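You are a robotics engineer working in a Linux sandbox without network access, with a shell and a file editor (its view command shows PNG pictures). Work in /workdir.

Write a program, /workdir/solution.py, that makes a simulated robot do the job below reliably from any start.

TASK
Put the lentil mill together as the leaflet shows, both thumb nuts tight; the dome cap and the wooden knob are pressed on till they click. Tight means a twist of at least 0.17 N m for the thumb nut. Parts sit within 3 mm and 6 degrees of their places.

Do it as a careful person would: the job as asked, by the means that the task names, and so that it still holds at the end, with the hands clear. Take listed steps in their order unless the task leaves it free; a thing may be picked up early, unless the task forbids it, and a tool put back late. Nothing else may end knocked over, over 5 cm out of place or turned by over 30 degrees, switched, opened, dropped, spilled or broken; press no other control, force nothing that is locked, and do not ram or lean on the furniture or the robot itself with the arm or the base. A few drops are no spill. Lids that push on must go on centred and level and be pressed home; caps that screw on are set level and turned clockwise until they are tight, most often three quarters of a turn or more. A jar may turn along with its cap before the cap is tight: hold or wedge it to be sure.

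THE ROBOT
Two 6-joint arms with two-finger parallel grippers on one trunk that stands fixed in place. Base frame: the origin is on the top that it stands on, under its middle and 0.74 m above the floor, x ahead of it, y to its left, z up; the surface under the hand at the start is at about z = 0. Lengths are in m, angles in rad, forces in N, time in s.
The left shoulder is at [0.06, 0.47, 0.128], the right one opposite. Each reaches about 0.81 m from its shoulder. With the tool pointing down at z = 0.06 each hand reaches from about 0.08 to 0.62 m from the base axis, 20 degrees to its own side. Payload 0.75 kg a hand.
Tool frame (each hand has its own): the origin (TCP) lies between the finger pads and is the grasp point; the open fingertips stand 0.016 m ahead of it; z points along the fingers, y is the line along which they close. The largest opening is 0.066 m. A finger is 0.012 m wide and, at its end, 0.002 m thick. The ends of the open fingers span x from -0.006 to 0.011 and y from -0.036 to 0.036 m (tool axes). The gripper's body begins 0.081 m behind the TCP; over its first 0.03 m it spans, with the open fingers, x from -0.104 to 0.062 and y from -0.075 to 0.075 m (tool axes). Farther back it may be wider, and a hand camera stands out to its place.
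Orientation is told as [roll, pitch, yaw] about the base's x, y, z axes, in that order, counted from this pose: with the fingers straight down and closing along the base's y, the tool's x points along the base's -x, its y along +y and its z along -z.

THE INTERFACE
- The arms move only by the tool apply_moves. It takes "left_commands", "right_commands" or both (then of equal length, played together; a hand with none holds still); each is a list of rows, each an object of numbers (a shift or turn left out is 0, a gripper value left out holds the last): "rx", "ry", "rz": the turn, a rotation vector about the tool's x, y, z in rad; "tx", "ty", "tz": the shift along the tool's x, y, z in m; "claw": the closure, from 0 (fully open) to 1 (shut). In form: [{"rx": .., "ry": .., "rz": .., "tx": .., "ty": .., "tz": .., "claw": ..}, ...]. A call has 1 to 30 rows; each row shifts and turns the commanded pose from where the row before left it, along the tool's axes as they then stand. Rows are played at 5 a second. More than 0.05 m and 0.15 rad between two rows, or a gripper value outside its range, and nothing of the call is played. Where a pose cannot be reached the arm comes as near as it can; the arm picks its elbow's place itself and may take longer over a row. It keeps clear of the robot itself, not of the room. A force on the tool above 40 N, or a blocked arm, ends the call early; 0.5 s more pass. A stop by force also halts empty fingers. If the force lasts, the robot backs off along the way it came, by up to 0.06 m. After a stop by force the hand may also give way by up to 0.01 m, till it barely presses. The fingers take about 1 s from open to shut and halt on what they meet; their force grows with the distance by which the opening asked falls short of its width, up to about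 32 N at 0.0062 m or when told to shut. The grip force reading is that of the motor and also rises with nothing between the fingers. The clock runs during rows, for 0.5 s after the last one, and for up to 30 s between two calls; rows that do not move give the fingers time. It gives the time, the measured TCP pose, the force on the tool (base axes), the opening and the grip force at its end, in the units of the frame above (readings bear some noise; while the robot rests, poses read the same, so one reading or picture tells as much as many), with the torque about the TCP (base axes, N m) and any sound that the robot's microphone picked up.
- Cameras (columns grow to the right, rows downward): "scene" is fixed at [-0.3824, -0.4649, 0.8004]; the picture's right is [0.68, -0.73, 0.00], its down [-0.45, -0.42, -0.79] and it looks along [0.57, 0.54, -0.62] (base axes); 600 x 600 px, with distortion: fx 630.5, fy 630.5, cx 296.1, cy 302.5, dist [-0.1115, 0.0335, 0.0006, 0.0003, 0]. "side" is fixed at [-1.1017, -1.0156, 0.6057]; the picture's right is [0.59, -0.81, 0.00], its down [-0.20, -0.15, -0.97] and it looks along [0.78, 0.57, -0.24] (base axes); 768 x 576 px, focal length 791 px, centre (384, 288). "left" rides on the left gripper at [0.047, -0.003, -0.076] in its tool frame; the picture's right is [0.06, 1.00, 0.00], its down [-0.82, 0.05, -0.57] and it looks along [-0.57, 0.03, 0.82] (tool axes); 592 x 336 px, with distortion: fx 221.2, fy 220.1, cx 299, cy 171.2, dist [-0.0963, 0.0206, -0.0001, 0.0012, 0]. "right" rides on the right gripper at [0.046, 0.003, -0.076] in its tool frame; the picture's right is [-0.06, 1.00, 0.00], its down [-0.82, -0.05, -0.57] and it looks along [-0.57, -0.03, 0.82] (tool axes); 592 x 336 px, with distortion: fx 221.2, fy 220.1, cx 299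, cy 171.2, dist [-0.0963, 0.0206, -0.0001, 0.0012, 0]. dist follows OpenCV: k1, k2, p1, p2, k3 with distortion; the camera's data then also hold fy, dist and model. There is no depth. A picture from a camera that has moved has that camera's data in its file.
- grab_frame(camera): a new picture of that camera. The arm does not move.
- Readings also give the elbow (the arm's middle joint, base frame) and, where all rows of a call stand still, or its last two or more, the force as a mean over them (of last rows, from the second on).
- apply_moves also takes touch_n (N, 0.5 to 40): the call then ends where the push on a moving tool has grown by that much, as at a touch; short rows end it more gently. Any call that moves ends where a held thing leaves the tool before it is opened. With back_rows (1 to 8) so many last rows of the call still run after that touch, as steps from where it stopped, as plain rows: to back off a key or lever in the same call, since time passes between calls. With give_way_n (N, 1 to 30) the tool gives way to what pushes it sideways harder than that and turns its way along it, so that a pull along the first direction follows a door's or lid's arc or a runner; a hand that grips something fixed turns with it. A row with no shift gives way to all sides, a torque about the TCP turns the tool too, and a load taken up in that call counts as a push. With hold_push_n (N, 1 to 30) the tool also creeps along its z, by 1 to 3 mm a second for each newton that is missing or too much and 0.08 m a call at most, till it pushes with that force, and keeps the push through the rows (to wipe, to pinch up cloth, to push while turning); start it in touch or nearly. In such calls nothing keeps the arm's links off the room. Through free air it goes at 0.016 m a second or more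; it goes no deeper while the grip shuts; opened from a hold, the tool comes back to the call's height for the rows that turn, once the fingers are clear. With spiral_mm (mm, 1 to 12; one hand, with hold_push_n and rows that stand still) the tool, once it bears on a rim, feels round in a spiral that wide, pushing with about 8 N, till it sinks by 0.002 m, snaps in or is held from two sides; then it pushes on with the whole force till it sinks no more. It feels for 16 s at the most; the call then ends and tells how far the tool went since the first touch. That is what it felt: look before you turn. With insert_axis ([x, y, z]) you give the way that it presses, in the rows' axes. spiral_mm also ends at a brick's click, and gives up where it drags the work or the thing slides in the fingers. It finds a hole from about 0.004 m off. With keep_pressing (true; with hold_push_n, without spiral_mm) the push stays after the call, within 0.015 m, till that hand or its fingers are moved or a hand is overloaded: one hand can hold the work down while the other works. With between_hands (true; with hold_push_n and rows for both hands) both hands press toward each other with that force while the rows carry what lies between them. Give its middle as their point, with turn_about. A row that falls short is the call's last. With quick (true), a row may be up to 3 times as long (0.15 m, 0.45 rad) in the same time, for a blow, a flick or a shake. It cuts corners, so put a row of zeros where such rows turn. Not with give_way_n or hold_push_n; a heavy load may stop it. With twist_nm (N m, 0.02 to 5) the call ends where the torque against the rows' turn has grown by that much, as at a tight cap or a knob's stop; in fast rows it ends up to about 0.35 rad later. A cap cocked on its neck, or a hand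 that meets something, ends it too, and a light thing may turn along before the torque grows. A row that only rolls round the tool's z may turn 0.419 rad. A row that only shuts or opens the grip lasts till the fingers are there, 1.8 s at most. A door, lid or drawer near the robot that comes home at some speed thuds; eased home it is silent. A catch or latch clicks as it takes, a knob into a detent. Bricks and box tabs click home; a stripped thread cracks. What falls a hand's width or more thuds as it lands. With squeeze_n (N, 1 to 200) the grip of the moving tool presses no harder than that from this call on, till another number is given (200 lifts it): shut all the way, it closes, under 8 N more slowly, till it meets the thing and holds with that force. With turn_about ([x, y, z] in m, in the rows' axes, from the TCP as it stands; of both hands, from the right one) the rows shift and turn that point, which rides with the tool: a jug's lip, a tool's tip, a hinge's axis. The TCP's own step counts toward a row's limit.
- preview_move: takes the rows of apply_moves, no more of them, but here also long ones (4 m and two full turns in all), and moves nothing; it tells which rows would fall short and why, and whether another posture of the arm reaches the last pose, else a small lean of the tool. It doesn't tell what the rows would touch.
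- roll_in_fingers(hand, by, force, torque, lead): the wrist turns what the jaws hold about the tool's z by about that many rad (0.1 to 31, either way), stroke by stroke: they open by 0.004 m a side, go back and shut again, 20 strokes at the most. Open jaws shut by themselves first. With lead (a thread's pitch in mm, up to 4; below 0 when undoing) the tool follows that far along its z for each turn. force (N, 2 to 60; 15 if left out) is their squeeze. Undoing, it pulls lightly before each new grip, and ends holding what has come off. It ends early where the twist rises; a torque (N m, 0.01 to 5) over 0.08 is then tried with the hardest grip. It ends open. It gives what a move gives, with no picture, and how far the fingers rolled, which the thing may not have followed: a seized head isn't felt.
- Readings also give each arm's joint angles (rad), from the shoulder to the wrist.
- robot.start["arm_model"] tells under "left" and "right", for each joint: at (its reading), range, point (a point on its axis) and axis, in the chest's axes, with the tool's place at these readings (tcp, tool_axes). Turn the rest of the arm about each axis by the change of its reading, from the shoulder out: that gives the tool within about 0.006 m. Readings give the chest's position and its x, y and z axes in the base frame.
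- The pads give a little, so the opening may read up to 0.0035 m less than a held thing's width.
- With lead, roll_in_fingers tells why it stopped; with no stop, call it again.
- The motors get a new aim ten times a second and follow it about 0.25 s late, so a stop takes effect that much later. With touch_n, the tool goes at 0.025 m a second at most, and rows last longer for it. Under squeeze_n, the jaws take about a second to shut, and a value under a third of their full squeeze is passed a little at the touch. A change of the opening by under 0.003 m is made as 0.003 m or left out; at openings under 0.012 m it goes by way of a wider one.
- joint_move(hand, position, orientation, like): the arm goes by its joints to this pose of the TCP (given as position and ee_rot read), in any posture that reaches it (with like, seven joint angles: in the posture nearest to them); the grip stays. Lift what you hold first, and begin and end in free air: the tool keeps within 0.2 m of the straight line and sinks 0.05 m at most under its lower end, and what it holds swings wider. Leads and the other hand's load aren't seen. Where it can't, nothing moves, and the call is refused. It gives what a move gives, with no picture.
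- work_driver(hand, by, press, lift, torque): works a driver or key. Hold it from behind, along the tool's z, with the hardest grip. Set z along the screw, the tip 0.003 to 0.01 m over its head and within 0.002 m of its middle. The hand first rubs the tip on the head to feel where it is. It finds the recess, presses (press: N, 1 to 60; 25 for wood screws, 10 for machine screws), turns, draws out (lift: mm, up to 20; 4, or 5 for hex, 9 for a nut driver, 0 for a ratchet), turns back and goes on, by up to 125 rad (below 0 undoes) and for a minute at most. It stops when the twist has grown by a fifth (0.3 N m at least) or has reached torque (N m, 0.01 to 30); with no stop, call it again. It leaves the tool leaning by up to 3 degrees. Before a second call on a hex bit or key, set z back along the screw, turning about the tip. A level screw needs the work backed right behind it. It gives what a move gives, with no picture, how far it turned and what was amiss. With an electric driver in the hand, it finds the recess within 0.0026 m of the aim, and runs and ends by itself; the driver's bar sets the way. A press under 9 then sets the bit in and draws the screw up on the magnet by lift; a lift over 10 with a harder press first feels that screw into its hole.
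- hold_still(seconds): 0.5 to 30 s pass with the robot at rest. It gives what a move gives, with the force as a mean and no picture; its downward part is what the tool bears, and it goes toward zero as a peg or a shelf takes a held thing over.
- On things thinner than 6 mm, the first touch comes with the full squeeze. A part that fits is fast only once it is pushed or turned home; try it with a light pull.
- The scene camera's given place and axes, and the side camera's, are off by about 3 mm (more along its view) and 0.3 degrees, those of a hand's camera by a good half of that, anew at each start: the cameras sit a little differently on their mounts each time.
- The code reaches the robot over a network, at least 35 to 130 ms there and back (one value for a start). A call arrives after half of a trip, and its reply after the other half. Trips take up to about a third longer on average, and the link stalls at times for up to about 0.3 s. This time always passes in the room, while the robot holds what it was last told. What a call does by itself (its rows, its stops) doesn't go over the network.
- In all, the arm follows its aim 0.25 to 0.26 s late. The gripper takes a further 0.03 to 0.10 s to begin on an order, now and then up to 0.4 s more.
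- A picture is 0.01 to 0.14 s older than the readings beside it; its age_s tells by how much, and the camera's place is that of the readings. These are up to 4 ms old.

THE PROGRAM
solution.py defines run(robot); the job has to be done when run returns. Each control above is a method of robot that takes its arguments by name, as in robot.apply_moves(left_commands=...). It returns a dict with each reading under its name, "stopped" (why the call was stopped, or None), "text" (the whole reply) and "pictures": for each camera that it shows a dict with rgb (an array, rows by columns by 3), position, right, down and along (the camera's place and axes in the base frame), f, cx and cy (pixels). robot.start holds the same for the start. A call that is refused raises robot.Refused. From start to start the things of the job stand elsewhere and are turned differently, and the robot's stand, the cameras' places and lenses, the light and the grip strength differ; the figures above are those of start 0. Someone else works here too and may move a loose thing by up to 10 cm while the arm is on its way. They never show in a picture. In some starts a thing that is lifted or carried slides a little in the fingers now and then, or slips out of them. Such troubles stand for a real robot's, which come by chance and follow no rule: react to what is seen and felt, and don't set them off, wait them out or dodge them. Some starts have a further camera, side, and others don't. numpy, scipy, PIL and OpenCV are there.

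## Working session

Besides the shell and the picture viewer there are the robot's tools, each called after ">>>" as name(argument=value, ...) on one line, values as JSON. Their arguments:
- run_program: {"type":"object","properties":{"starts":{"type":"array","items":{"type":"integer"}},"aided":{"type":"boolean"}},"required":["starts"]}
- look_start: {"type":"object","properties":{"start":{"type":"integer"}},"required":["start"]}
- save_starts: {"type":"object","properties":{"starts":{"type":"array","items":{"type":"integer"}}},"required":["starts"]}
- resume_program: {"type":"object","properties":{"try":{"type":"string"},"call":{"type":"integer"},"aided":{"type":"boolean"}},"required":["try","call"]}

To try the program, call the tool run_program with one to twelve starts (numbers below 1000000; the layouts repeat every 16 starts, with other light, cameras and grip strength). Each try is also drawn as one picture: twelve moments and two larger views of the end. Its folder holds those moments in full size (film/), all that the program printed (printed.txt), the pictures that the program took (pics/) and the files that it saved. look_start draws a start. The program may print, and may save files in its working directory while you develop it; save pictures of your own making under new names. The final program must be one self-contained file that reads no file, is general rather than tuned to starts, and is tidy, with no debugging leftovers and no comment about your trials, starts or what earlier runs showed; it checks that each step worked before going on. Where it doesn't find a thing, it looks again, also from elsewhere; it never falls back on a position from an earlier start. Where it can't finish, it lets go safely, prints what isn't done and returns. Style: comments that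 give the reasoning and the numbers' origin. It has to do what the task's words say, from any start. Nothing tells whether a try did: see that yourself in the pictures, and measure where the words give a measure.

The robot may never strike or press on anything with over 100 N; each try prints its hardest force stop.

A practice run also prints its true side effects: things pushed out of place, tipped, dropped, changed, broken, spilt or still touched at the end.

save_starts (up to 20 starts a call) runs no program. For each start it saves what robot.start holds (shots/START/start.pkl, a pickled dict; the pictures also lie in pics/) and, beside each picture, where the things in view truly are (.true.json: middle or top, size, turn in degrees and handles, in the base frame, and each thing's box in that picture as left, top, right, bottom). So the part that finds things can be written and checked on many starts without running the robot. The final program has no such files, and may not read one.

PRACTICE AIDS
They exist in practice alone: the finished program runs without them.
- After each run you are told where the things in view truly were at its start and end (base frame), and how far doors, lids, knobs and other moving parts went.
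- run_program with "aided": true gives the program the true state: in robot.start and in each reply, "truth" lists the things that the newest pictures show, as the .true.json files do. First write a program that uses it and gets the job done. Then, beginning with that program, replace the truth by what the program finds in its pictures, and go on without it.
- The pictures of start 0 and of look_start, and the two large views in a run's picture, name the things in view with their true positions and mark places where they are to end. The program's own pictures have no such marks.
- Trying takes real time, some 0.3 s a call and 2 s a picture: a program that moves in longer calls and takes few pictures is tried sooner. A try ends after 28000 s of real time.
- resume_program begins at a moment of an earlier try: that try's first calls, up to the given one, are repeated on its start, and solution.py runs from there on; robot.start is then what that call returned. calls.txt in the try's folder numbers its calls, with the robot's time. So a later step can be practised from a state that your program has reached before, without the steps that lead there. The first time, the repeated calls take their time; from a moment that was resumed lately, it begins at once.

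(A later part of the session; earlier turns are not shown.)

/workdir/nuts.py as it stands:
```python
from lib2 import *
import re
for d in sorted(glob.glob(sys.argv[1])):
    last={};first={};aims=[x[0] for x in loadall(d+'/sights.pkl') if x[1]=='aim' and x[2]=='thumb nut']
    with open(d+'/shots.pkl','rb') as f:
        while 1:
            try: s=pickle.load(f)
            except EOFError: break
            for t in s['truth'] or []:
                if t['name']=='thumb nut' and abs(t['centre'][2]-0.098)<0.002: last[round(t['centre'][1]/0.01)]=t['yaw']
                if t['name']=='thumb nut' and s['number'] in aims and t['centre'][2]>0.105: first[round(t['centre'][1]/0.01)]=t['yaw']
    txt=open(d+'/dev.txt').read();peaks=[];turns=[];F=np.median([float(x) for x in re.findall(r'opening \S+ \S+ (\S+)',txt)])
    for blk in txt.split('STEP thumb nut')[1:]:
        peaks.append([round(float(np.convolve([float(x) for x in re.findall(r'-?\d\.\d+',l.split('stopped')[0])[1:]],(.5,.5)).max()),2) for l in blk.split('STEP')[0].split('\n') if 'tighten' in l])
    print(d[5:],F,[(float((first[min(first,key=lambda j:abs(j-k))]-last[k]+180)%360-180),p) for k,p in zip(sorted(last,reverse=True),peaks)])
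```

```bash
cd /workdir; export PYTHONPATH=/workdir:$PYTHONPATH OPENBLAS_NUM_THREADS=1; python3 nuts.py 'runs/027_start*'; for s in 60 64 68 59 67; do echo "== $s"; grep -n -E "fed|home|TROUBLE|STEP|drawer" runs/027_start$s/dev.txt | head -40 | cut -c1-220; done
```

```text
027_start56 26.0 [(27.0, [0.23, 0.15, 0.2, 0.21]), (27.0, [0.25, 0.18, 0.22, 0.19, 0.19])]
027_start57 25.0 [(28.0, [0.28, 0.19]), (27.0, [0.29])]
027_start58 31.0 [(27.0, [0.18]), (26.0, [0.31])]
027_start59 30.2 [(26.0, [0.32]), (26.0, [0.28, 0.21, 0.18])]
027_start60 26.95 [(23.0, [0.29]), (27.0, [0.19])]
027_start61 32.95 [(30.0, [0.18, 0.18, 0.33]), (28.0, [0.33])]
027_start62 33.150000000000006 [(30.0, [0.2]), (31.0, [0.34])]
027_start63 32.9 [(32.0, [0.39]), (-12.0, [0.2])]
027_start64 31.0 [(27.0, [0.22, 0.18]), (29.0, [0.3])]
027_start66 32.9 [(32.0, [0.36]), (24.0, [0.22, 0.18])]
027_start67 30.95 [(29.0, [0.33]), (28.0, [0.32])]
027_start68 33.0 [(33.0, [0.18, 0.2, 0.23]), (45.0, [0.35])]
== 60
21:   CHECK flour drawer missing 53
22:STEP flour drawer missing 1 83.8
23:   search 16 ['hopper', 'thumb nut', 'spacer collar', 'dome cap', 'wooden knob'] [('flour drawer', 72, 5, 100), ('ring burr', 68, 19, 99), ('cone burr', 45, 5, 100)]
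25:   search 17 ['spacer collar', 'dome cap', 'wooden knob'] [('flour drawer', 72, 5, 100), ('ring burr', 68, 19, 99), ('thumb nut', 76, 13, 100), ('cone burr', 45, 5, 100)]
27:   search 18 ['spacer collar', 'dome cap', 'wooden knob'] [('flour drawer', 72, 5, 100), ('ring burr', 68, 19, 99), ('cone burr', 81, 11, 100), ('thumb nut', 76, 13, 100)]
29:   search 19 ['dome cap', 'wooden knob'] [('flour drawer', 72, 5, 100), ('thumb nut', 76, 13, 100)]
31:   search 20 ['wooden knob'] [('flour drawer', 72, 5, 100), ('thumb nut', 76, 13, 100), ('dome cap', 59, 12, 100)]
33:   search 21 ['wooden knob'] [('flour drawer', 72, 5, 100), ('dome cap', 59, 12, 100)]
48:found 29 hopper(239,378)0.77/0.7 ring(355,-157)0.71/0.5 spindle(374,-78)0.68/1.2 drawer(128,162)0.65/0.8 crank(248,-71)0.57/1.4 cone(467,-253)0.81/0.5 nut(474,380)0.79/0.7 collar(454,-160)0.78/0.3 nut(241,18)0.73/1.6 
49:   CHECK flour drawer loose 101
50:ROUND flour drawer loose 2 224.4
59:   CHECK flour drawer loose 119
60:ROUND flour drawer loose 3 255.8
61:  shift flour drawer left 5 1.586 [180.  132.3]
69:   CHECK flour drawer loose 137
70:ROUND flour drawer loose 4 284.5
71:  plan flour drawer 0.563 [array([ -5.7, -89.9]), array([-5.7,  0.2])]
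76:   CHECK flour drawer held 144
77:ROUND flour drawer held 5 293.6
85:   fed [-86.6  -0.7   0.7] [0.  0.6 1.2] [-8.9 11.2  0.7]
86:   fed [-80.6   1.7   1.8] [0.  2.8 1. ] [-3.4  6.6 -0.5]
87:   fed [-67.9  -0.2   0.6] [0.  1.8 0.7] [-3.6  7.6 -0.5]
88:   fed [-57.2   0.5  -0.1] [0.  1.9 1.1] [-3.7  7.5 -0.8]
89:   fed [-45.7   0.9   0.3] [0.  1.7 1.9] [-4.9  8.3 -1.4]
90:   fed [-44.8   0.5   0.5] [0.  1.1 2.4] [-7.7 10.3 -2. ]
91:   CHECK flour drawer perched 162
92:ROUND flour drawer perched 6 324.6
98:   fed [-39.8  -1.8  -0.6] [0.  0.  2.2] [-12.5  12.8   8.1]
99:   fed [-40.1  -0.7  -0.7] [0.  1.1 3.7] [-11.6   9.1   4.7]
100:   fed [-40.3  -0.1  -0.7] [0.  1.5 5.6] [-11.4   8.6   2.9]
101:   fed [-40.6   1.   -0.6] [0.  1.6 6.3] [-10.9   9.5   2.1]
102:   fed [-30.4   1.9   1.8] [0. 1. 7.] [-4.8  5.4  0.8]
103:   fed [-16.7   1.5   2.1] [ 0.  -0.1  7. ] [-5.2  7.2  1.4]
104:   fed [-4.1  0.6  2.4] [ 0. -1.  7.] [-6.4  8.5  2. ]
105:   fed [-4.  -2.2  1.8] [ 0.  -1.4  7. ] [-11.9  12.5   5.6]
107:   home -3.961 0.171
109:STEP spindle loose 1 367.2
130:STEP cone burr loose 1 405.4
133:TROUBLE the cone burr is not where it was ['advance:2641', 'fetch:2555', 'shift:2511', 'take:2034']
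171:STEP ring burr loose 1 490.6
== 64
20:   CHECK flour drawer missing 50
21:STEP flour drawer missing 1 80.3
22:   search 15 ['cone burr', 'hopper', 'thumb nut', 'spacer collar', 'dome cap'] [('flour drawer', 55, 10, 99), ('thumb nut', 82, 15, 100)]
24:   search 16 ['cone burr', 'hopper', 'spacer collar'] [('flour drawer', 55, 10, 99), ('thumb nut', 82, 15, 100), ('dome cap', 40, 46, 100)]
26:   search 17 ['cone burr', 'hopper', 'spacer collar'] [('flour drawer', 64, 29, 99), ('thumb nut', 83, 21, 100), ('dome cap', 40, 46, 100)]
28:   search 18 ['hopper'] [('flour drawer', 64, 29, 99), ('thumb nut', 83, 21, 100), ('cone burr', 81, 19, 100), ('dome cap', 72, 13, 100)]
30:   search 19 ['hopper'] [('flour drawer', 64, 29, 99), ('thumb nut', 83, 21, 100), ('cone burr', 81, 19, 100)]
32:   search 20 ['hopper'] [('flour drawer', 64, 29, 99), ('cone burr', 81, 19, 100)]
34:   search 21 [] [('hopper', 72, 18, 100), ('flour drawer', 64, 29, 99), ('cone burr', 81, 19, 100)]
35:   search 22 [] [('flour drawer', 64, 29, 99), ('cone burr', 81, 19, 100)]
38:found 24 hopper(474,403)0.76/0.9 spindle(403,-28)0.70/1.2 ring(274,-48)0.69/0.9 crank(132,85)0.64/0.3 drawer(251,273)0.59/1.1 nut(206,185)0.81/0.6 collar(119,-149)0.81/0.3 nut(363,481)0.78/0.5 knob(355,-97)0.76/0.5 co
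39:   CHECK flour drawer loose 83
40:ROUND flour drawer loose 2 179.1
48:   CHECK flour drawer loose 99
49:ROUND flour drawer loose 3 207.9
50:  shift flour drawer left 5 1.887 [236.2 328. ]
58:   CHECK flour drawer loose 115
59:ROUND flour drawer loose 4 232.5
60:  plan flour drawer 0.66 [array([  -5.7, -120.3]), array([-5.7, -0.1])]
66:   CHECK flour drawer held 125
67:ROUND flour drawer held 5 250.5
75:   fed [-79.5  -0.4   1.2] [0.  0.6 1.2] [-3.5  4.   2.4]
76:   fed [-66.8  -0.8   1.2] [0.  0.8 1.2] [-4.3  6.1 -0.5]
77:   fed [-53.5  -0.1  -0.3] [0.  1.3 1.2] [-3.1  3.5  1. ]
78:   fed [-38.9   0.7   0.9] [0.  1.4 2.1] [-4.6  6.1 -0.1]
79:   CHECK flour drawer perched 139
80:ROUND flour drawer perched 6 277.1
84:   fed [-27.2   1.5   0.2] [0.  0.  2.2] [-4.2  6.2 -0.8]
85:   fed [-15.3   0.1   0.1] [ 0.  -0.9  2.8] [-6.3  7.8  1. ]
86:   fed [-1.1  0.1  1.1] [ 0.  -0.9  3.4] [-10.6  11.7   2.1]
88:   home -1.057 -2.266
90:STEP spindle loose 1 297.7
111:STEP cone burr loose 1 336.0
143:STEP ring burr loose 1 417.4
168:STEP hopper loose 1 456.3
191:STEP thumb nut loose 1 499.3
239:STEP thumb nut loose 1 684.8
296:STEP spacer collar loose 1 884.5
329:STEP mill crank loose 1 971.4
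351:STEP dome cap loose 1 1008.6
== 68
21:   CHECK flour drawer missing 53
22:STEP flour drawer missing 1 81.4
23:   search 16 ['hopper', 'spacer collar', 'mill crank'] [('flour drawer', 54, 16, 100), ('cone burr', 61, 19, 100), ('thumb nut', 61, 6, 100)]
25:   search 17 ['spacer collar', 'mill crank'] [('flour drawer', 54, 16, 100), ('hopper', 49, 30, 100), ('cone burr', 61, 19, 100)]
27:   search 18 ['spacer collar', 'mill crank'] [('flour drawer', 54, 16, 100), ('hopper', 49, 30, 100)]
29:   search 19 ['mill crank'] [('flour drawer', 54, 16, 100), ('hopper', 49, 30, 100)]
31:   search 20 ['mill crank'] [('flour drawer', 54, 16, 100), ('hopper', 49, 30, 100)]
33:   search 21 [] [('flour drawer', 54, 16, 100), ('hopper', 49, 30, 100)]
36:found 23 ring(259,-101)0.66/0.7 spindle(441,-85)0.58/0.9 hopper(245,348)0.55/0.9 crank(151,-191)0.54/0.3 collar(378,-271)0.82/0.4 drawer(211,198)0.52/0.9 knob(323,-75)0.74/0.8 cone(141,49)0.62/0.8 nut(247,60)0.59/1.4 
37:   CHECK flour drawer loose 78
38:ROUND flour drawer loose 2 171.0
47:   CHECK flour drawer loose 94
48:ROUND flour drawer loose 3 197.1
49:  plan flour drawer 0.563 [array([ -5.7, -78.1]), array([-5.7, -0.1])]
54:   CHECK flour drawer held 101
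55:ROUND flour drawer held 4 207.8
65:   fed [-77.6  -0.1   2.7] [0.  0.6 1.2] [-4.6  6.9  0.8]
66:   fed [-65.2  -0.3   1.7] [0.  0.6 0.3] [-6.2  8.9  1.1]
67:   fed [-53.    0.4   0.4] [0.  0.8 0. ] [-4.1  8.3  0.1]
68:   fed [-39.3   0.1   1.1] [0.  0.6 0.5] [-3.9  8.6  0.5]
69:   CHECK flour drawer perched 117
70:ROUND flour drawer perched 5 237.3
74:   fed [-28.    0.4   0.4] [0.  0.  2.2] [-5.5  7.6 -0.1]
75:   fed [-16.9   0.7   0.5] [ 0.  -0.2  2.7] [-4.8  8.3  0.2]
76:   fed [-5.   0.6  0.3] [ 0.  -0.7  3.1] [-5.4  8.6 -0.6]
77:   fed [-2.4 -0.9  0.9] [ 0.  -1.   3.7] [-10.6  12.8   1.8]
79:   home -2.37 -1.753
81:STEP spindle loose 1 258.5
103:STEP cone burr loose 1 297.8
125:STEP ring burr loose 1 340.4
151:STEP hopper loose 1 379.3
174:STEP thumb nut loose 1 419.2
234:STEP thumb nut loose 1 635.9
290:STEP spacer collar loose 1 833.2
322:STEP mill crank loose 1 912.7
353:STEP dome cap loose 1 985.6
373:STEP wooden knob loose 1 1014.2
== 59
21:   CHECK flour drawer missing 53
22:STEP flour drawer missing 1 83.4
36:found 24 hopper(402,390)0.76/0.7 spindle(350,-133)0.65/1.1 ring(169,-125)0.65/1.0 crank(247,-266)0.60/0.7 drawer(396,189)0.59/0.7 cone(199,-12)0.80/1.0 nut(228,152)0.79/1.0 nut(271,-86)0.77/1.2 collar(252,30)0.70/1.4 
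37:   CHECK flour drawer loose 81
38:ROUND flour drawer loose 2 166.3
47:   CHECK flour drawer loose 97
48:ROUND flour drawer loose 3 189.3
49:  plan flour drawer 0.968 [array([-5.7, 59.8]), array([-5.7, -0.5])]
55:   CHECK flour drawer held 106
56:ROUND flour drawer held 4 202.0
65:   fed [-87.6  -0.6   1.4] [0.  0.6 1.2] [-8.9 10.8  1.7]
66:   fed [-82.9   1.2   1. ] [0.  2.7 0.9] [-4.5  7.6  0.1]
67:   fed [-71.    0.9   0.2] [0.  2.  1.1] [-4.7  8.3  0.9]
68:   fed [-59.3   0.5   0.6] [0.  1.5 1.7] [-4.3  8.1 -0.1]
69:   fed [-50.2   0.7   1. ] [0.  1.2 2. ] [-5.7  8.3 -1.5]
70:   fed [-41.    0.3   0.4] [0.  0.8 2.2] [-4.9  6.1 -1. ]
71:   CHECK flour drawer perched 124
72:ROUND flour drawer perched 5 234.4
78:TROUBLE stopped in row 1 (left hand): the force on the tool passed its limit at 54 N (the readings are from after the stop); the commanded pose is now the measured one ['advance:2643', 'push_drawer:2231', 'close_on:20
79:ROUND flour drawer perched 6 249.1
83:   fed [-26.2   1.6   1. ] [0.  0.  2.2] [-5.   7.9 -0.2]
84:   fed [-14.6   0.6   0. ] [ 0.  -0.9  2.3] [-5.7  8.5  0.6]
85:   fed [-1.4 -0.7  0.3] [ 0.  -1.3  3. ] [-11.3  13.6   2.3]
87:   home -1.416 -1.301
89:STEP spindle loose 1 270.8
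110:STEP cone burr loose 1 310.5
135:STEP ring burr loose 1 358.1
173:STEP hopper loose 1 434.6
196:STEP thumb nut loose 1 475.7
240:STEP thumb nut loose 1 644.6
318:STEP spacer collar loose 1 940.8
339:STEP mill crank loose 1 979.7
370:TROUBLE the mill crank does not go all the way down ['advance:2632', 'seat_part:2566', 'slide_down:2186']
394:STEP dome cap loose 1 1094.3
424:STEP wooden knob loose 1 1171.3
== 67
21:   CHECK flour drawer missing 53
22:STEP flour drawer missing 1 80.8
23:   search 16 ['ring burr', 'hopper', 'spacer collar', 'wooden knob'] [('flour drawer', 63, 8, 100)]
25:   search 17 ['ring burr', 'spacer collar', 'wooden knob'] [('flour drawer', 63, 8, 100)]
27:   search 18 [] [('flour drawer', 63, 8, 100), ('spacer collar', 79, 6, 100), ('wooden knob', 61, 29, 100)]
31:found 21 hopper(411,328)0.84/0.5 ring(333,-257)0.68/0.8 crank(190,44)0.63/0.4 spindle(291,-86)0.60/1.2 drawer(205,262)0.52/0.8 cone(232,16)0.79/1.0 collar(472,-196)0.73/0.9 nut(464,134)0.72/0.7 knob(241,-155)0.68/1.1 
32:   CHECK flour drawer loose 74
33:ROUND flour drawer loose 2 158.0
41:   CHECK flour drawer loose 88
42:ROUND flour drawer loose 3 181.1
50:   CHECK flour drawer loose 104
51:ROUND flour drawer loose 4 212.0
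52:  plan flour drawer 0.574 [array([ -5.7, -15.8]), array([-5.7,  0.3])]
58:   CHECK flour drawer held 113
59:ROUND flour drawer held 5 225.3
62:TROUBLE stopped in row 5 (left hand): the held thing left the tool; the commanded pose is now the measured one ['advance:2630', 'slide_in:2194', 'travel:1386', 'swing:1072', 'play:1039']
63:ROUND flour drawer held 6 228.1
64:   DROPPED flour drawer [232.6 206.4 143.3]
65:   search 0 ['flour drawer'] []
67:   search 1 [] [('flour drawer', 56, 37, 100), ('cone burr', 74, 10, 100)]
68:   search 2 [] [('flour drawer', 57, 113, 100), ('cone burr', 74, 10, 100)]
71:found 4 ring(333,-257)0.70/0.4 hopper(411,328)0.70/0.4 spindle(291,-86)0.69/1.0 crank(167,196)0.61/0.6 drawer(192,241)0.59/1.9 cone(238,-21)0.71/0.7 nut(464,134)0.70/0.4 nut(451,206)0.70/0.4 collar(472,-196)0.70/0.4 k
72:   CHECK flour drawer loose 132
73:ROUND flour drawer loose 7 261.6
74:  plan flour drawer 0.589 [array([-5.7, -8.8]), array([-5.7,  0.3])]
79:   CHECK flour drawer held 141
80:ROUND flour drawer held 8 278.7
90:   fed [-87.4  -0.7   2.1] [0.  0.6 1.2] [-8.6 11.9 -0.1]
91:   fed [-81.1   1.4   1.3] [0.  2.9 0.5] [-4.1  5.4 -0.3]
92:   fed [-69.4   1.2   1.6] [0.  2.  0.4] [-4.   6.4 -0.3]
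93:   fed [-56.2   0.8   0.7] [0.  1.3 0.2] [-4.3  7.3 -0.2]
94:   fed [-39.    0.9   1. ] [0.  0.8 0.5] [-5.5  7.4  0.3]
95:   CHECK flour drawer perched 159
96:ROUND flour drawer perched 9 310.7
100:   fed [-27.4   0.6  -0. ] [0.  0.  2.2] [-4.3  8.2 -0.3]
101:   fed [-15.7   0.7   0.8] [ 0.  -0.3  2.9] [-3.9  7.3  0.6]
102:   fed [-0.7 -0.8  0.6] [ 0.  -0.7  3.2] [-8.1 10.3  1.6]
104:   home -0.707 -0.333
106:STEP spindle loose 1 330.5
129:STEP cone burr loose 1 387.3
```

```bash
cd /workdir; cat src/j_job.py
```

```text
# ----------------------------------------------------------------------------
# Fitting a part
# ----------------------------------------------------------------------------

# The point of a part that meets its counterpart first (mm above its origin).
MOUTHS = {SPINDLE: -12, HOPPER: 26.2}
NUT_PITCH, NUT_TURNS = 0.001, 6   # from the thread's start to the seat
HOME_GAP = 0.0025   # a part that has come as near as this to its seat drops onto it when let go
JAMMED = 0.08   # rad; a part that sticks at such a slant has to come off again
TIGHT = 0.17   # N m
WELL_TIGHT = 0.28   # the twist aimed at: the wrist's friction, which is taken off the reading, varies by 0.05 N m
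WRIST_END = 2.95   # rad; its range ends at 3.14
CRANK_PLAY = 0.15   # rad; a crank that has swung by less is set right by the hand that presses its knob


def clicked(sounds):
    return any(word in sounds for word in ('snap', 'click'))


class Fitting(Handling):
    """Bringing each part to its seat."""

    crank_seen = True   # the crank has not been touched since its heading was last known

    def take_aim(self, arm):
        """Looks at the held part and the mill together; gives the part's place."""
        shot, seat = arm.look(), arm.held.seat
        self.sight_held(shot, arm)
        mill = Sight(shot, MILL, inverse(shot.pose) @ self.rig.mill, belief(shot, 0.0005, 0.002),
                     others=self.screens(shot, MILL))
        log_sight('aim', arm.held, mill, shot, gap(mill.place, self.rig.mill) * 1e3)  # DEV
        base = mill.place if mill.score > 0.35 else self.rig.mill
        if arm.held.kind is not KNOB:
            return base @ seat
        sight = self.sight_crank(shot, base)
        self.part(CRANK).place = sight.place if sight else self.part(CRANK).place
        if not sight or abs(self.swing()) > 2 * CRANK_PLAY:
            self.crank_seen = False
            raise Trouble('the crank is not where the knob belongs')
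        pin = apply(sight.place, PIN_TOP)
        return frame(pin - WAYS_IN[KNOB][0] * MM * UP, (base @ seat)[:3, :3])

    def height(self, arm, place):
        """How far the held part is above its place."""
        return (arm.pose @ arm.grip)[2, 3] - place[2, 3]

    def wiggle(self, arm, place, below, twist):
        """Feels for the way in till the held part has sunk to below; a keyed part is also tried turned by twist."""
        for attempt, turned in enumerate((0, twist, -twist)):
            level = self.height(arm, place)
            if level < below:
                return True
            if attempt:
                over = lifted(place, level + 0.002) @ frame(yaw=turned) @ inverse(arm.grip)
                arm.glide(lifted(arm.pose, 0.002), speed=0.02)
                arm.glide(over, speed=0.02)
                arm.dip(self.height(arm, place) - level + 0.002)
            if self.height(arm, place) > below:
                arm.feel(6, 4 + attempt)
            log('   wiggle', attempt, gap(arm.pose @ arm.grip, place) * 1e3, arm.force)  # DEV
        return self.height(arm, place) < below

    def lower(self, arm):
        """Brings the held part over its seat and into its first close fit; gives its place."""
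        kind = arm.held.kind
        over, gates = WAYS_IN[kind]
        self.travel(arm, lifted(self.rig.mill @ arm.held.seat, over * MM + 0.012) @ inverse(arm.grip))
        place = self.take_aim(arm)
        # The last look and the fine setting are made in free air, just over the first thing it could touch.
        free = {CONE: 86, HOPPER: 39.8, COLLAR: 30, CRANK: 19.7, RING: 10}.get(kind, gates[0]) * MM + 0.003
        arm.glide(lifted(place, free) @ inverse(arm.grip), rest=2)
        place = self.take_aim(arm)
        mouth = apply(arm.grip, (0, 0, MOUTHS.get(kind, 0) * MM))
        arm.poise(lifted(place, gates[0] * MM) @ inverse(arm.grip), mouth, free - gates[0] * MM, 0.7 * MM)
        log('   over', gap(arm.pose @ arm.grip, place) * 1e3)  # DEV
        arm.dip(self.height(arm, place) - gates[0] * MM + 0.005)
        log('   dipped', gap(arm.pose @ arm.grip, place) * 1e3, arm.force, sound(arm))  # DEV
        return place

    def release(self, arm, place, state='fitted'):
        part = arm.held
        self.let_go(arm, state, 0.018 if part.kind is CRANK else 0.008)   # a touch would set the crank turning
        part.place = place

    def sink(self, arm, place, level):
        arm.glide(lifted(place, level) @ inverse(arm.grip), speed=0.025,
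                  start=lifted(place, self.height(arm, place)) @ inverse(arm.grip))
        log('   sunk', level * 1e3, gap(arm.pose @ arm.grip, place) * 1e3, arm.force, sound(arm))  # DEV

    def slide_down(self, arm, place):
        """Takes a part that only rests on its seat through its close fits."""
        kind = arm.held.kind
        twist = {CONE: 0.08, HOPPER: 0.02, CRANK: 0.06, RING: 0.05}.get(kind, 0.0)
        for number, gate in enumerate(np.array(WAYS_IN[kind][1]) * MM):
            if number and self.height(arm, place) > gate - 0.002:
                self.sink(arm, place, gate - 0.005)
            if not self.wiggle(arm, place, gate - 0.002, twist):
                if number:
                    # It is threaded on and can't fall off; let go, it levels itself and may slide on.
                    self.release(arm, lifted(place, gate), 'perched')
                raise Trouble('the %s does not go on' % kind.name)
        level = self.height(arm, place)
        if level > 0.001:
            self.sink(arm, place, -0.003)
        elif level < -0.002:
            arm.dip(level + 0.001)   # pushed past its seat, it has tilted in the fingers and would spring back
        self.sight_held(arm.look(), arm)
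        off = gap(arm.pose @ arm.grip, place)
        if off[2] > HOME_GAP:
            if np.hypot(*off[3:5]) < JAMMED:
                self.release(arm, lifted(place, off[2]), 'perched')
            raise Trouble('the %s does not go all the way down' % kind.name)
        self.release(arm, place)

    # ---- the drawer

    def slide_in(self, arm):
        """The drawer's back end is set on the plinth's ledge and slid in as far as the fingers can follow."""
        part = arm.held
        self.travel(arm, self.drawer_pose(arm, self.rig.mill @ part.seat, (-0.095, 0, 0.02)))
        place = self.take_aim(arm)
        arm.glide(self.drawer_pose(arm, place, (-0.0915, 0, 0.007)), speed=0.03, rest=2)
        place = self.take_aim(arm)
        arm.poise(self.drawer_pose(arm, place, (-0.0915, 0, 0.001)), apply(arm.grip, (0.087, 0, 0)), 0.006, 1.0 * MM)
        arm.dip(arm.pose[2, 3] - self.drawer_pose(arm, place, (-0.0915, 0, 0.0005))[2, 3])
        log('   on ledge', gap(arm.pose @ arm.grip, place) * 1e3, arm.force)  # DEV
        reached = self.feed(arm, place, -0.041, (0.0006, 0.0))
        if reached < -0.055:
            arm.glide(self.drawer_pose(arm, place, (-0.1, 0, 0.002)), speed=0.03)
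            raise Trouble('the drawer does not go in')
        self.let_go(arm, 'perched', play=0.01)
        part.place = place @ frame((reached, 0, 0))

    def sight_drawer(self, part, grip):
        """Looks at the drawer in its opening, from over its knob; gives how far it is from home (below 0)."""
        arm, place = self.left, self.rig.mill @ part.seat
        self.travel(arm, lifted(part.place @ grip, 0.035), DRAWER_KNOB.jaws)
        shot = arm.look()
        guesses = [part.place] + [place @ frame((x, 0, 0)) for x in np.arange(-0.08, 0.001, 0.01)]
        sight = seek(shot, DRAWER.model, guesses, belief(shot, (0.005, 0.001, 0.001), 0.01), 6,
                     self.screens(shot, part), 3)
        log_sight('loose', part, sight, shot)  # DEV
        if not sight or sight.score < 0.28:
            part.lose()
            raise Trouble('the drawer is not in its opening')
        out = (inverse(place) @ sight.place)[0, 3]
        part.place = place @ frame((out, 0, 0))
        return out

    def push_drawer(self, part):
        """Takes the half-open drawer by its knob and slides it home."""
        arm, place = self.left, self.rig.mill @ part.seat
        grip = frame((-0.021, 0, 0.028), HAND_DOWN) @ frame((-DRAWER_KNOB.ahead, 0, 0))
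        self.make_way(arm)
        self.sight_drawer(part, grip)
        arm.glide(lifted(part.place @ grip, 0.03), rest=0)
        self.close_on(arm, part, part.place, DRAWER_KNOB, grip)
        try:
            felt = self.feed(arm, place, 0.0, (0.0, 0.001))
        finally:
            out = (inverse(place) @ arm.pose @ arm.grip)[0, 3]
            arm.relax()
            arm.fingers(0.027)
            arm.held, part.state, part.place = None, 'perched', place @ frame((out, 0, 0))
            arm.glide(nudge(arm.pose, np.r_[-0.008 * place[:3, 0] + 0.07 * UP, 0, 0, 0]))
        seen = self.sight_drawer(part, grip)
        log('   home', felt * 1e3, seen * 1e3)  # DEV
        # Each measure is good to 2 mm; the last thing that can stop it is the plinth's edge, 9 mm short of home.
        if (felt + seen) / 2 < -0.0035:
            raise Trouble('the drawer does not go home')
        part.state, part.place = 'fitted', place

    def drawer_pose(self, arm, place, offset):
        """The tool's pose for the drawer at offset from its place.

        The opening is only 2 mm higher than the drawer. So it goes in with its back end 3 mm low, which
        then surely lies on the ledge (it turns in the fingers as need be), and is levelled once inside.
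        """
        pivot = frame(DRAWER.hold.point)
        pitch = np.interp(offset[0], (-0.08, -0.055), (0.045, 0.005))
        return place @ frame(offset) @ pivot @ frame(R=turn((0, pitch, 0))) @ inverse(arm.grip @ pivot)

    def feed(self, arm, place, end, lead):
        """Slides the held drawer on toward end, step by step, steering it along; gives how far it came.

        Its front is kept 1.2 mm high: else its back end would rise against the spindle's bearing, or its
        front plate meet the plinth. lead (y, z) makes up for the arm's straying as it sets off.
        """
        track = np.array([0, 0, 0.0012])
        steer, sideways = track + (0, *lead), [0.0018, -0.0018, 0.0032, -0.0032, 0.0]

        def where():
            return apply(inverse(place) @ arm.pose @ arm.grip, DRAWER.hold.point) - DRAWER.hold.point

        def slide(x):
            arm.glide(self.drawer_pose(arm, place, steer + (x, 0, 0)), speed=0.025,
                      start=self.drawer_pose(arm, place, steer + (where()[0], 0, 0)))

        while True:
            before = where()[0]
            last = end - before < 0.016
            slide(end + (0.007 if end == 0 else 0.003) if last else before + 0.013)
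            at = where()
            log('   fed', at * 1e3, steer * 1e3, arm.force)  # DEV
            stuck, inside = last or at[0] - before < 0.005, at[0] > -0.085
            if stuck and (at[0] > end - 0.004 or not sideways):
                return at[0]
            if inside:
                track[1:] = 0, max(track[2], 0.0012) + 0.0007 * stuck
            else:
                # It has met a side of the opening. Raised now, its back end would meet the top as well.
                track[1:] = sideways[0], min(track[2], at[2]) - 0.0003
            if stuck:
                slide(at[0] - 0.006)
                sideways.pop(0)
            steer[1:] += np.array([0.6 if inside else 0.9, 0.6]) * (track - at)[1:]
            steer = steer.clip(track - 0.003, track + 0.003)

    # ---- the thumb nuts

    def regrip(self, arm, place, level):
        """Lets go of the nut, turns the hand back above it, and grips it again on the stud's axis.

        Gives the twist that the empty wrist's own friction reads as.
        """
        arm.fingers(NUT_ON_STUD.width + 0.006)
        arm.dip(-0.011, 0.03)
        arm.anchor()
        arm.roll(-WRIST_END * arm.chain.senses[5])
        friction = -arm.twist
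        tool = lifted(frame(place[:3, 3]) @ grip_pose(NUT_ON_STUD, yaw_of(arm.pose @ frame(R=HAND_DOWN)), 0.0), level)
        arm.poise(tool, (0, 0, 0.012), 0.011, 1.2 * MM)
        arm.dip(arm.pose[2, 3] - tool[2, 3], 0.03)
        log('   regrip', friction, arm.miss(tool, (0, 0, 0.012)) * 1e3, gap(tool, arm.pose)[3:] * 1e3)  # DEV
        arm.fingers(0.0)
        if not NUT_ON_STUD.fits(arm.opening):
            raise Trouble('the nut is not in the fingers')
        arm.grip = inverse(arm.pose) @ lifted(place, level)
        return friction

    def run_down(self, arm, free):
        """One stroke of the wrist: quick for the free rad that are sure to be left, then slow. Tells if it was stopped."""
        clockwise = arm.chain.senses[5]
        for end, step in ((min(WRIST_END, arm.q[5] * clockwise + free), 0.4), (WRIST_END, 0.12)):
            if end > arm.q[5] * clockwise + 0.05:
                arm.roll(end * clockwise, step, twist_nm=0.08)
                if arm.reply['stopped']:
                    return True
        return False

    def tighten(self, arm, friction):
        """Turns on in short, brisk steps, in which the pads slip least; gives the most twist that the nut took."""
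        twists = [0.0]
        # A step adds 0.13 N m at most. Readings scatter by 0.04 N m, so two in a row count.
        while len(twists) < 7 and np.mean(twists[-2:]) < WELL_TIGHT and twists[-1] < WELL_TIGHT + 0.08:
            arm.roll(arm.aim_q[5] + 0.2 * arm.chain.senses[5], twist_nm=1.0)
            twists.append(arm.twist - friction)
            if arm.reply['stopped']:
                break
        log('   tighten', friction, ' '.join('%.2f' % t for t in twists), brief(arm))  # DEV
        return max(np.convolve(twists, (0.5, 0.5)).max(), max(twists) - 0.08)

    def screw_on(self, arm, place):
        """Turns the nut down in strokes of the wrist, and tightens it."""
        if not self.wiggle(arm, place, 0.009, 0.0):
            raise Trouble('the nut does not go onto its stud')
        part, frictions, twists, seated = arm.held, [], [], False
        left = NUT_TURNS
        if part.on_stud:
            left = np.clip((part.place[2, 3] - place[2, 3] - 0.0015) / NUT_PITCH, 0, NUT_TURNS)
        part.on_stud = True
        try:
            for stroke in range(18):
                if stroke or left < NUT_TURNS or abs(arm.grip[0, 3]) > 0.002:
                    frictions.append(self.regrip(arm, place, max(0.0, left) * NUT_PITCH))
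                start = arm.q[5]
                if seated:
                    twists.append(self.tighten(arm, np.median(frictions)))
                    # A weak grip slips short of WELL_TIGHT: then three strokes that each pass TIGHT will do.
                    if twists[-1] >= WELL_TIGHT or np.sum(np.array(twists) > TIGHT + 0.02) == 3:
                        break
                    seated = twists[-1] > 0.12
                else:
                    seated = self.run_down(arm, (left - 0.3) * 2 * np.pi)
                left -= abs(arm.q[5] - start) / (2 * np.pi)
                log('   rolled', left, arm.twist, arm.force, arm.opening * 1e3, seated)  # DEV
            else:
                raise Trouble('the nut does not get tight')
        finally:
            self.release(arm, place, 'perched')
        part.state = 'fitted'

    # ---- the crank, which turns freely with the spindle

    def swing(self):
        """How far the crank is turned from its place."""
        crank = self.part(CRANK)
        return yaw_of(inverse(self.rig.mill @ crank.seat) @ crank.place)

    def sight_crank(self, shot, mill, model=CAPPED_CRANK, turns=np.arange(-np.pi, np.pi, 0.05), bends=(0.0,)):
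        """Fits the crank at one of turns, bent down by one of bends; None if it isn't made out."""
        crank = self.part(CRANK)
        guesses = [mill @ crank.seat @ frame(yaw=t) @ CRANK_SAG @ frame(R=turn((0, bend, 0)))
                   for t in turns for bend in bends]
        # The spindle has a millimetre of play.
        sight = seek(shot, model, guesses, belief(shot, (0.001, 0.001, 0.0007), (0.01, 0.01, 0.1)), 3,
                     self.screens(shot, crank, self.part(CAP), *self.those('perched')), 10, rank=Sight.evidence)
        log_sight('crank', crank, sight, shot, sight and gap(sight.place, mill @ crank.seat @ CRANK_SAG) * 1e3)  # DEV
        return sight if sight and sight.score > 0.45 else None

    def survey_crank(self):
        """Looks down on the crank, from one side after another, and sees whether the knob is still on it."""
        crank, knob = self.part(CRANK), self.part(KNOB)
        for yaw in (0.0, -1.5, -0.7, 0.7):
            shot = self.view(self.left, (self.rig.mill @ crank.seat)[:3, 3], yaw, 0.0, 0.16)
            bare = shot and self.sight_crank(shot, self.rig.mill)
            knobbed = shot and knob.state == 'perched' and self.sight_crank(shot, self.rig.mill, KNOBBED_CRANK)
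            if bare or knobbed:
                sight = max(filter(None, (bare, knobbed)), key=Sight.evidence)
                crank.place, self.crank_seen = sight.place, True
                if sight is knobbed:
                    knob.place = upright(crank.place @ frame(np.array([CRANK_LENGTH, 0, 13]) * MM))
                elif knob.state == 'perched':
                    knob.lose()
                return
        raise Trouble('the crank is not made out')

    def turn_crank(self):
        """Takes the crank by its bar and turns it back toward its place, by 1 rad at most."""
        arm, crank, swing = self.left, self.part(CRANK), self.swing()
        stops = [self.rig.mill @ crank.seat @ frame(yaw=swing - t) for t in np.linspace(0, np.clip(swing, -1, 1), 6)]
        planner = Planner(self, crank)
        plan = planner.carry(arm, stops[0], grips_for(CRANK, CRANK.holds[:1]), stops[-1:], planner.on_mill)
        if plan is NO_PLAN:
            raise Trouble('no grip suits the crank where it is')
        self.travel(arm, lifted(stops[0] @ plan.grip, headroom(CRANK, stops[0], plan.grip)), plan.hold.jaws)
        self.crank_seen = False
        try:
            arm.arrive(stops[0] @ plan.grip, 0.005 * UP)
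            arm.fingers(0.0, squeeze=10)
            for start, stop in zip(stops, stops[1:]):
                arm.glide(stop @ plan.grip, speed=0.02, start=start @ plan.grip, rest=0)
            arm.relax()
        finally:
            arm.fingers(plan.hold.jaws)
            self.rise_clear(arm)

    # ---- the cap and the knob

    def press_on(self, arm, place):
        """The cap slides on freely, and clicks under a push of some 10 N."""
        for push in (8, 14, 20, 26):
            arm.feel(push, 4)
            log('   pressed', push, gap(arm.pose @ arm.grip, place) * 1e3, arm.force, arm.heard)  # DEV
            if clicked(arm.heard):
                return self.release(arm, place)
        raise Trouble('the cap does not click')

    def set_knob(self, arm, place):
        """Only slides the knob onto its pin: pushed from above, the crank would prise the cap off."""
        self.sink(arm, place, 0.0015)
        # Were it on top of the pin, it would have bent the crank down.
        sight = self.sight_crank(arm.look(), self.rig.mill, turns=self.swing() + np.linspace(-0.3, 0.3, 13),
                                 bends=np.linspace(0, 0.2, 5))
        self.crank_seen = False
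        log('   knob on', self.height(arm, place) * 1e3, sight and (apply(sight.place, PIN_TOP)[2] - (arm.pose @ arm.grip)[2, 3]) * 1e3)  # DEV
        if not sight or (arm.pose @ arm.grip)[2, 3] > apply(sight.place, PIN_TOP)[2] - 0.006:
            raise Trouble('the knob does not go onto its pin')
        self.release(arm, place, 'perched')

    def pinch_knob(self, knob):
        """The right hand, held level, presses the knob home: one finger on it, one under the crank."""
        arm = self.right
        self.make_way(arm)
        stack = KNOB_HEIGHT + 0.0115   # from the crank's underside to the knob's top
        middle = (KNOB_HEIGHT - stack / 2) * UP
        ahead = unit((knob.place[:3, 3] - arm.chain.shoulder) * (1, 1, 0))
        R = np.array([np.cross(UP, ahead), UP, ahead]).T

        def tool(back, up=0.0):
            return frame(knob.place[:3, 3] + middle - R @ (0.002, -up, 0.007 + back), R)

        def aim_from(back):
            """Sights the knob, and gives the shift that would turn the crank to its place."""
            arm.glide(tool(back), speed=0.08, rest=2)
            shot = arm.look()
            self.sight_mill(shot)
            sight = seek(shot, KNOB.model, [knob.place], belief(shot, (0.004, 0.001, 0.003), 0.02), 10,
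                         self.screens(shot, knob))
            log_sight('loose', knob, sight, shot, sight and gap(sight.place, knob.place) * 1e3)  # DEV
            if not sight or sight.score < 0.4:
                raise Trouble('the knob is not where it was')
            knob.place = upright(sight.place)
            return self.rig.mill[:3, 0] * (knob.seat - inverse(self.rig.mill) @ knob.place)[0, 3]

        high = arm.need(tool(0.06, 0.11))
        ready, home, self.crank_seen = self.cruising(arm, high), False, False
        self.travel(arm, ready, 0.056)
        arm.anchor(high)
        try:
            aim_from(0.055)
            for _ in range(4):
                swing = aim_from(0.025)
                if home and np.linalg.norm(swing) < 0.003:
                    knob.state = 'fitted'
                    return
                arm.arrive(tool(0.0), -0.006 * ahead)
                arm.fingers(0.0)
                log('   pinched', arm.opening * 1e3, swing * 1e3, arm.heard)  # DEV
                # Short of its click the knob stands 1.5 mm higher; the pads give by 1 mm.
                home = clicked(self.left.heard + arm.heard) and abs(arm.opening - stack + 0.001) < 0.002
                if np.linalg.norm(swing) > 0.002:
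                    arm.glide(nudge(arm.pose, np.r_[swing, 0, 0, 0]), speed=0.01)
                    knob.place = nudge(knob.place, np.r_[swing, 0, 0, 0])
                arm.relax()
                arm.fingers(0.056)
            raise Trouble('the knob does not click')
        finally:
            arm.glide(tool(0.055), width=0.056)
            arm.glide(tool(0.06, 0.11), speed=0.08)
            arm.anchor(ready)
```

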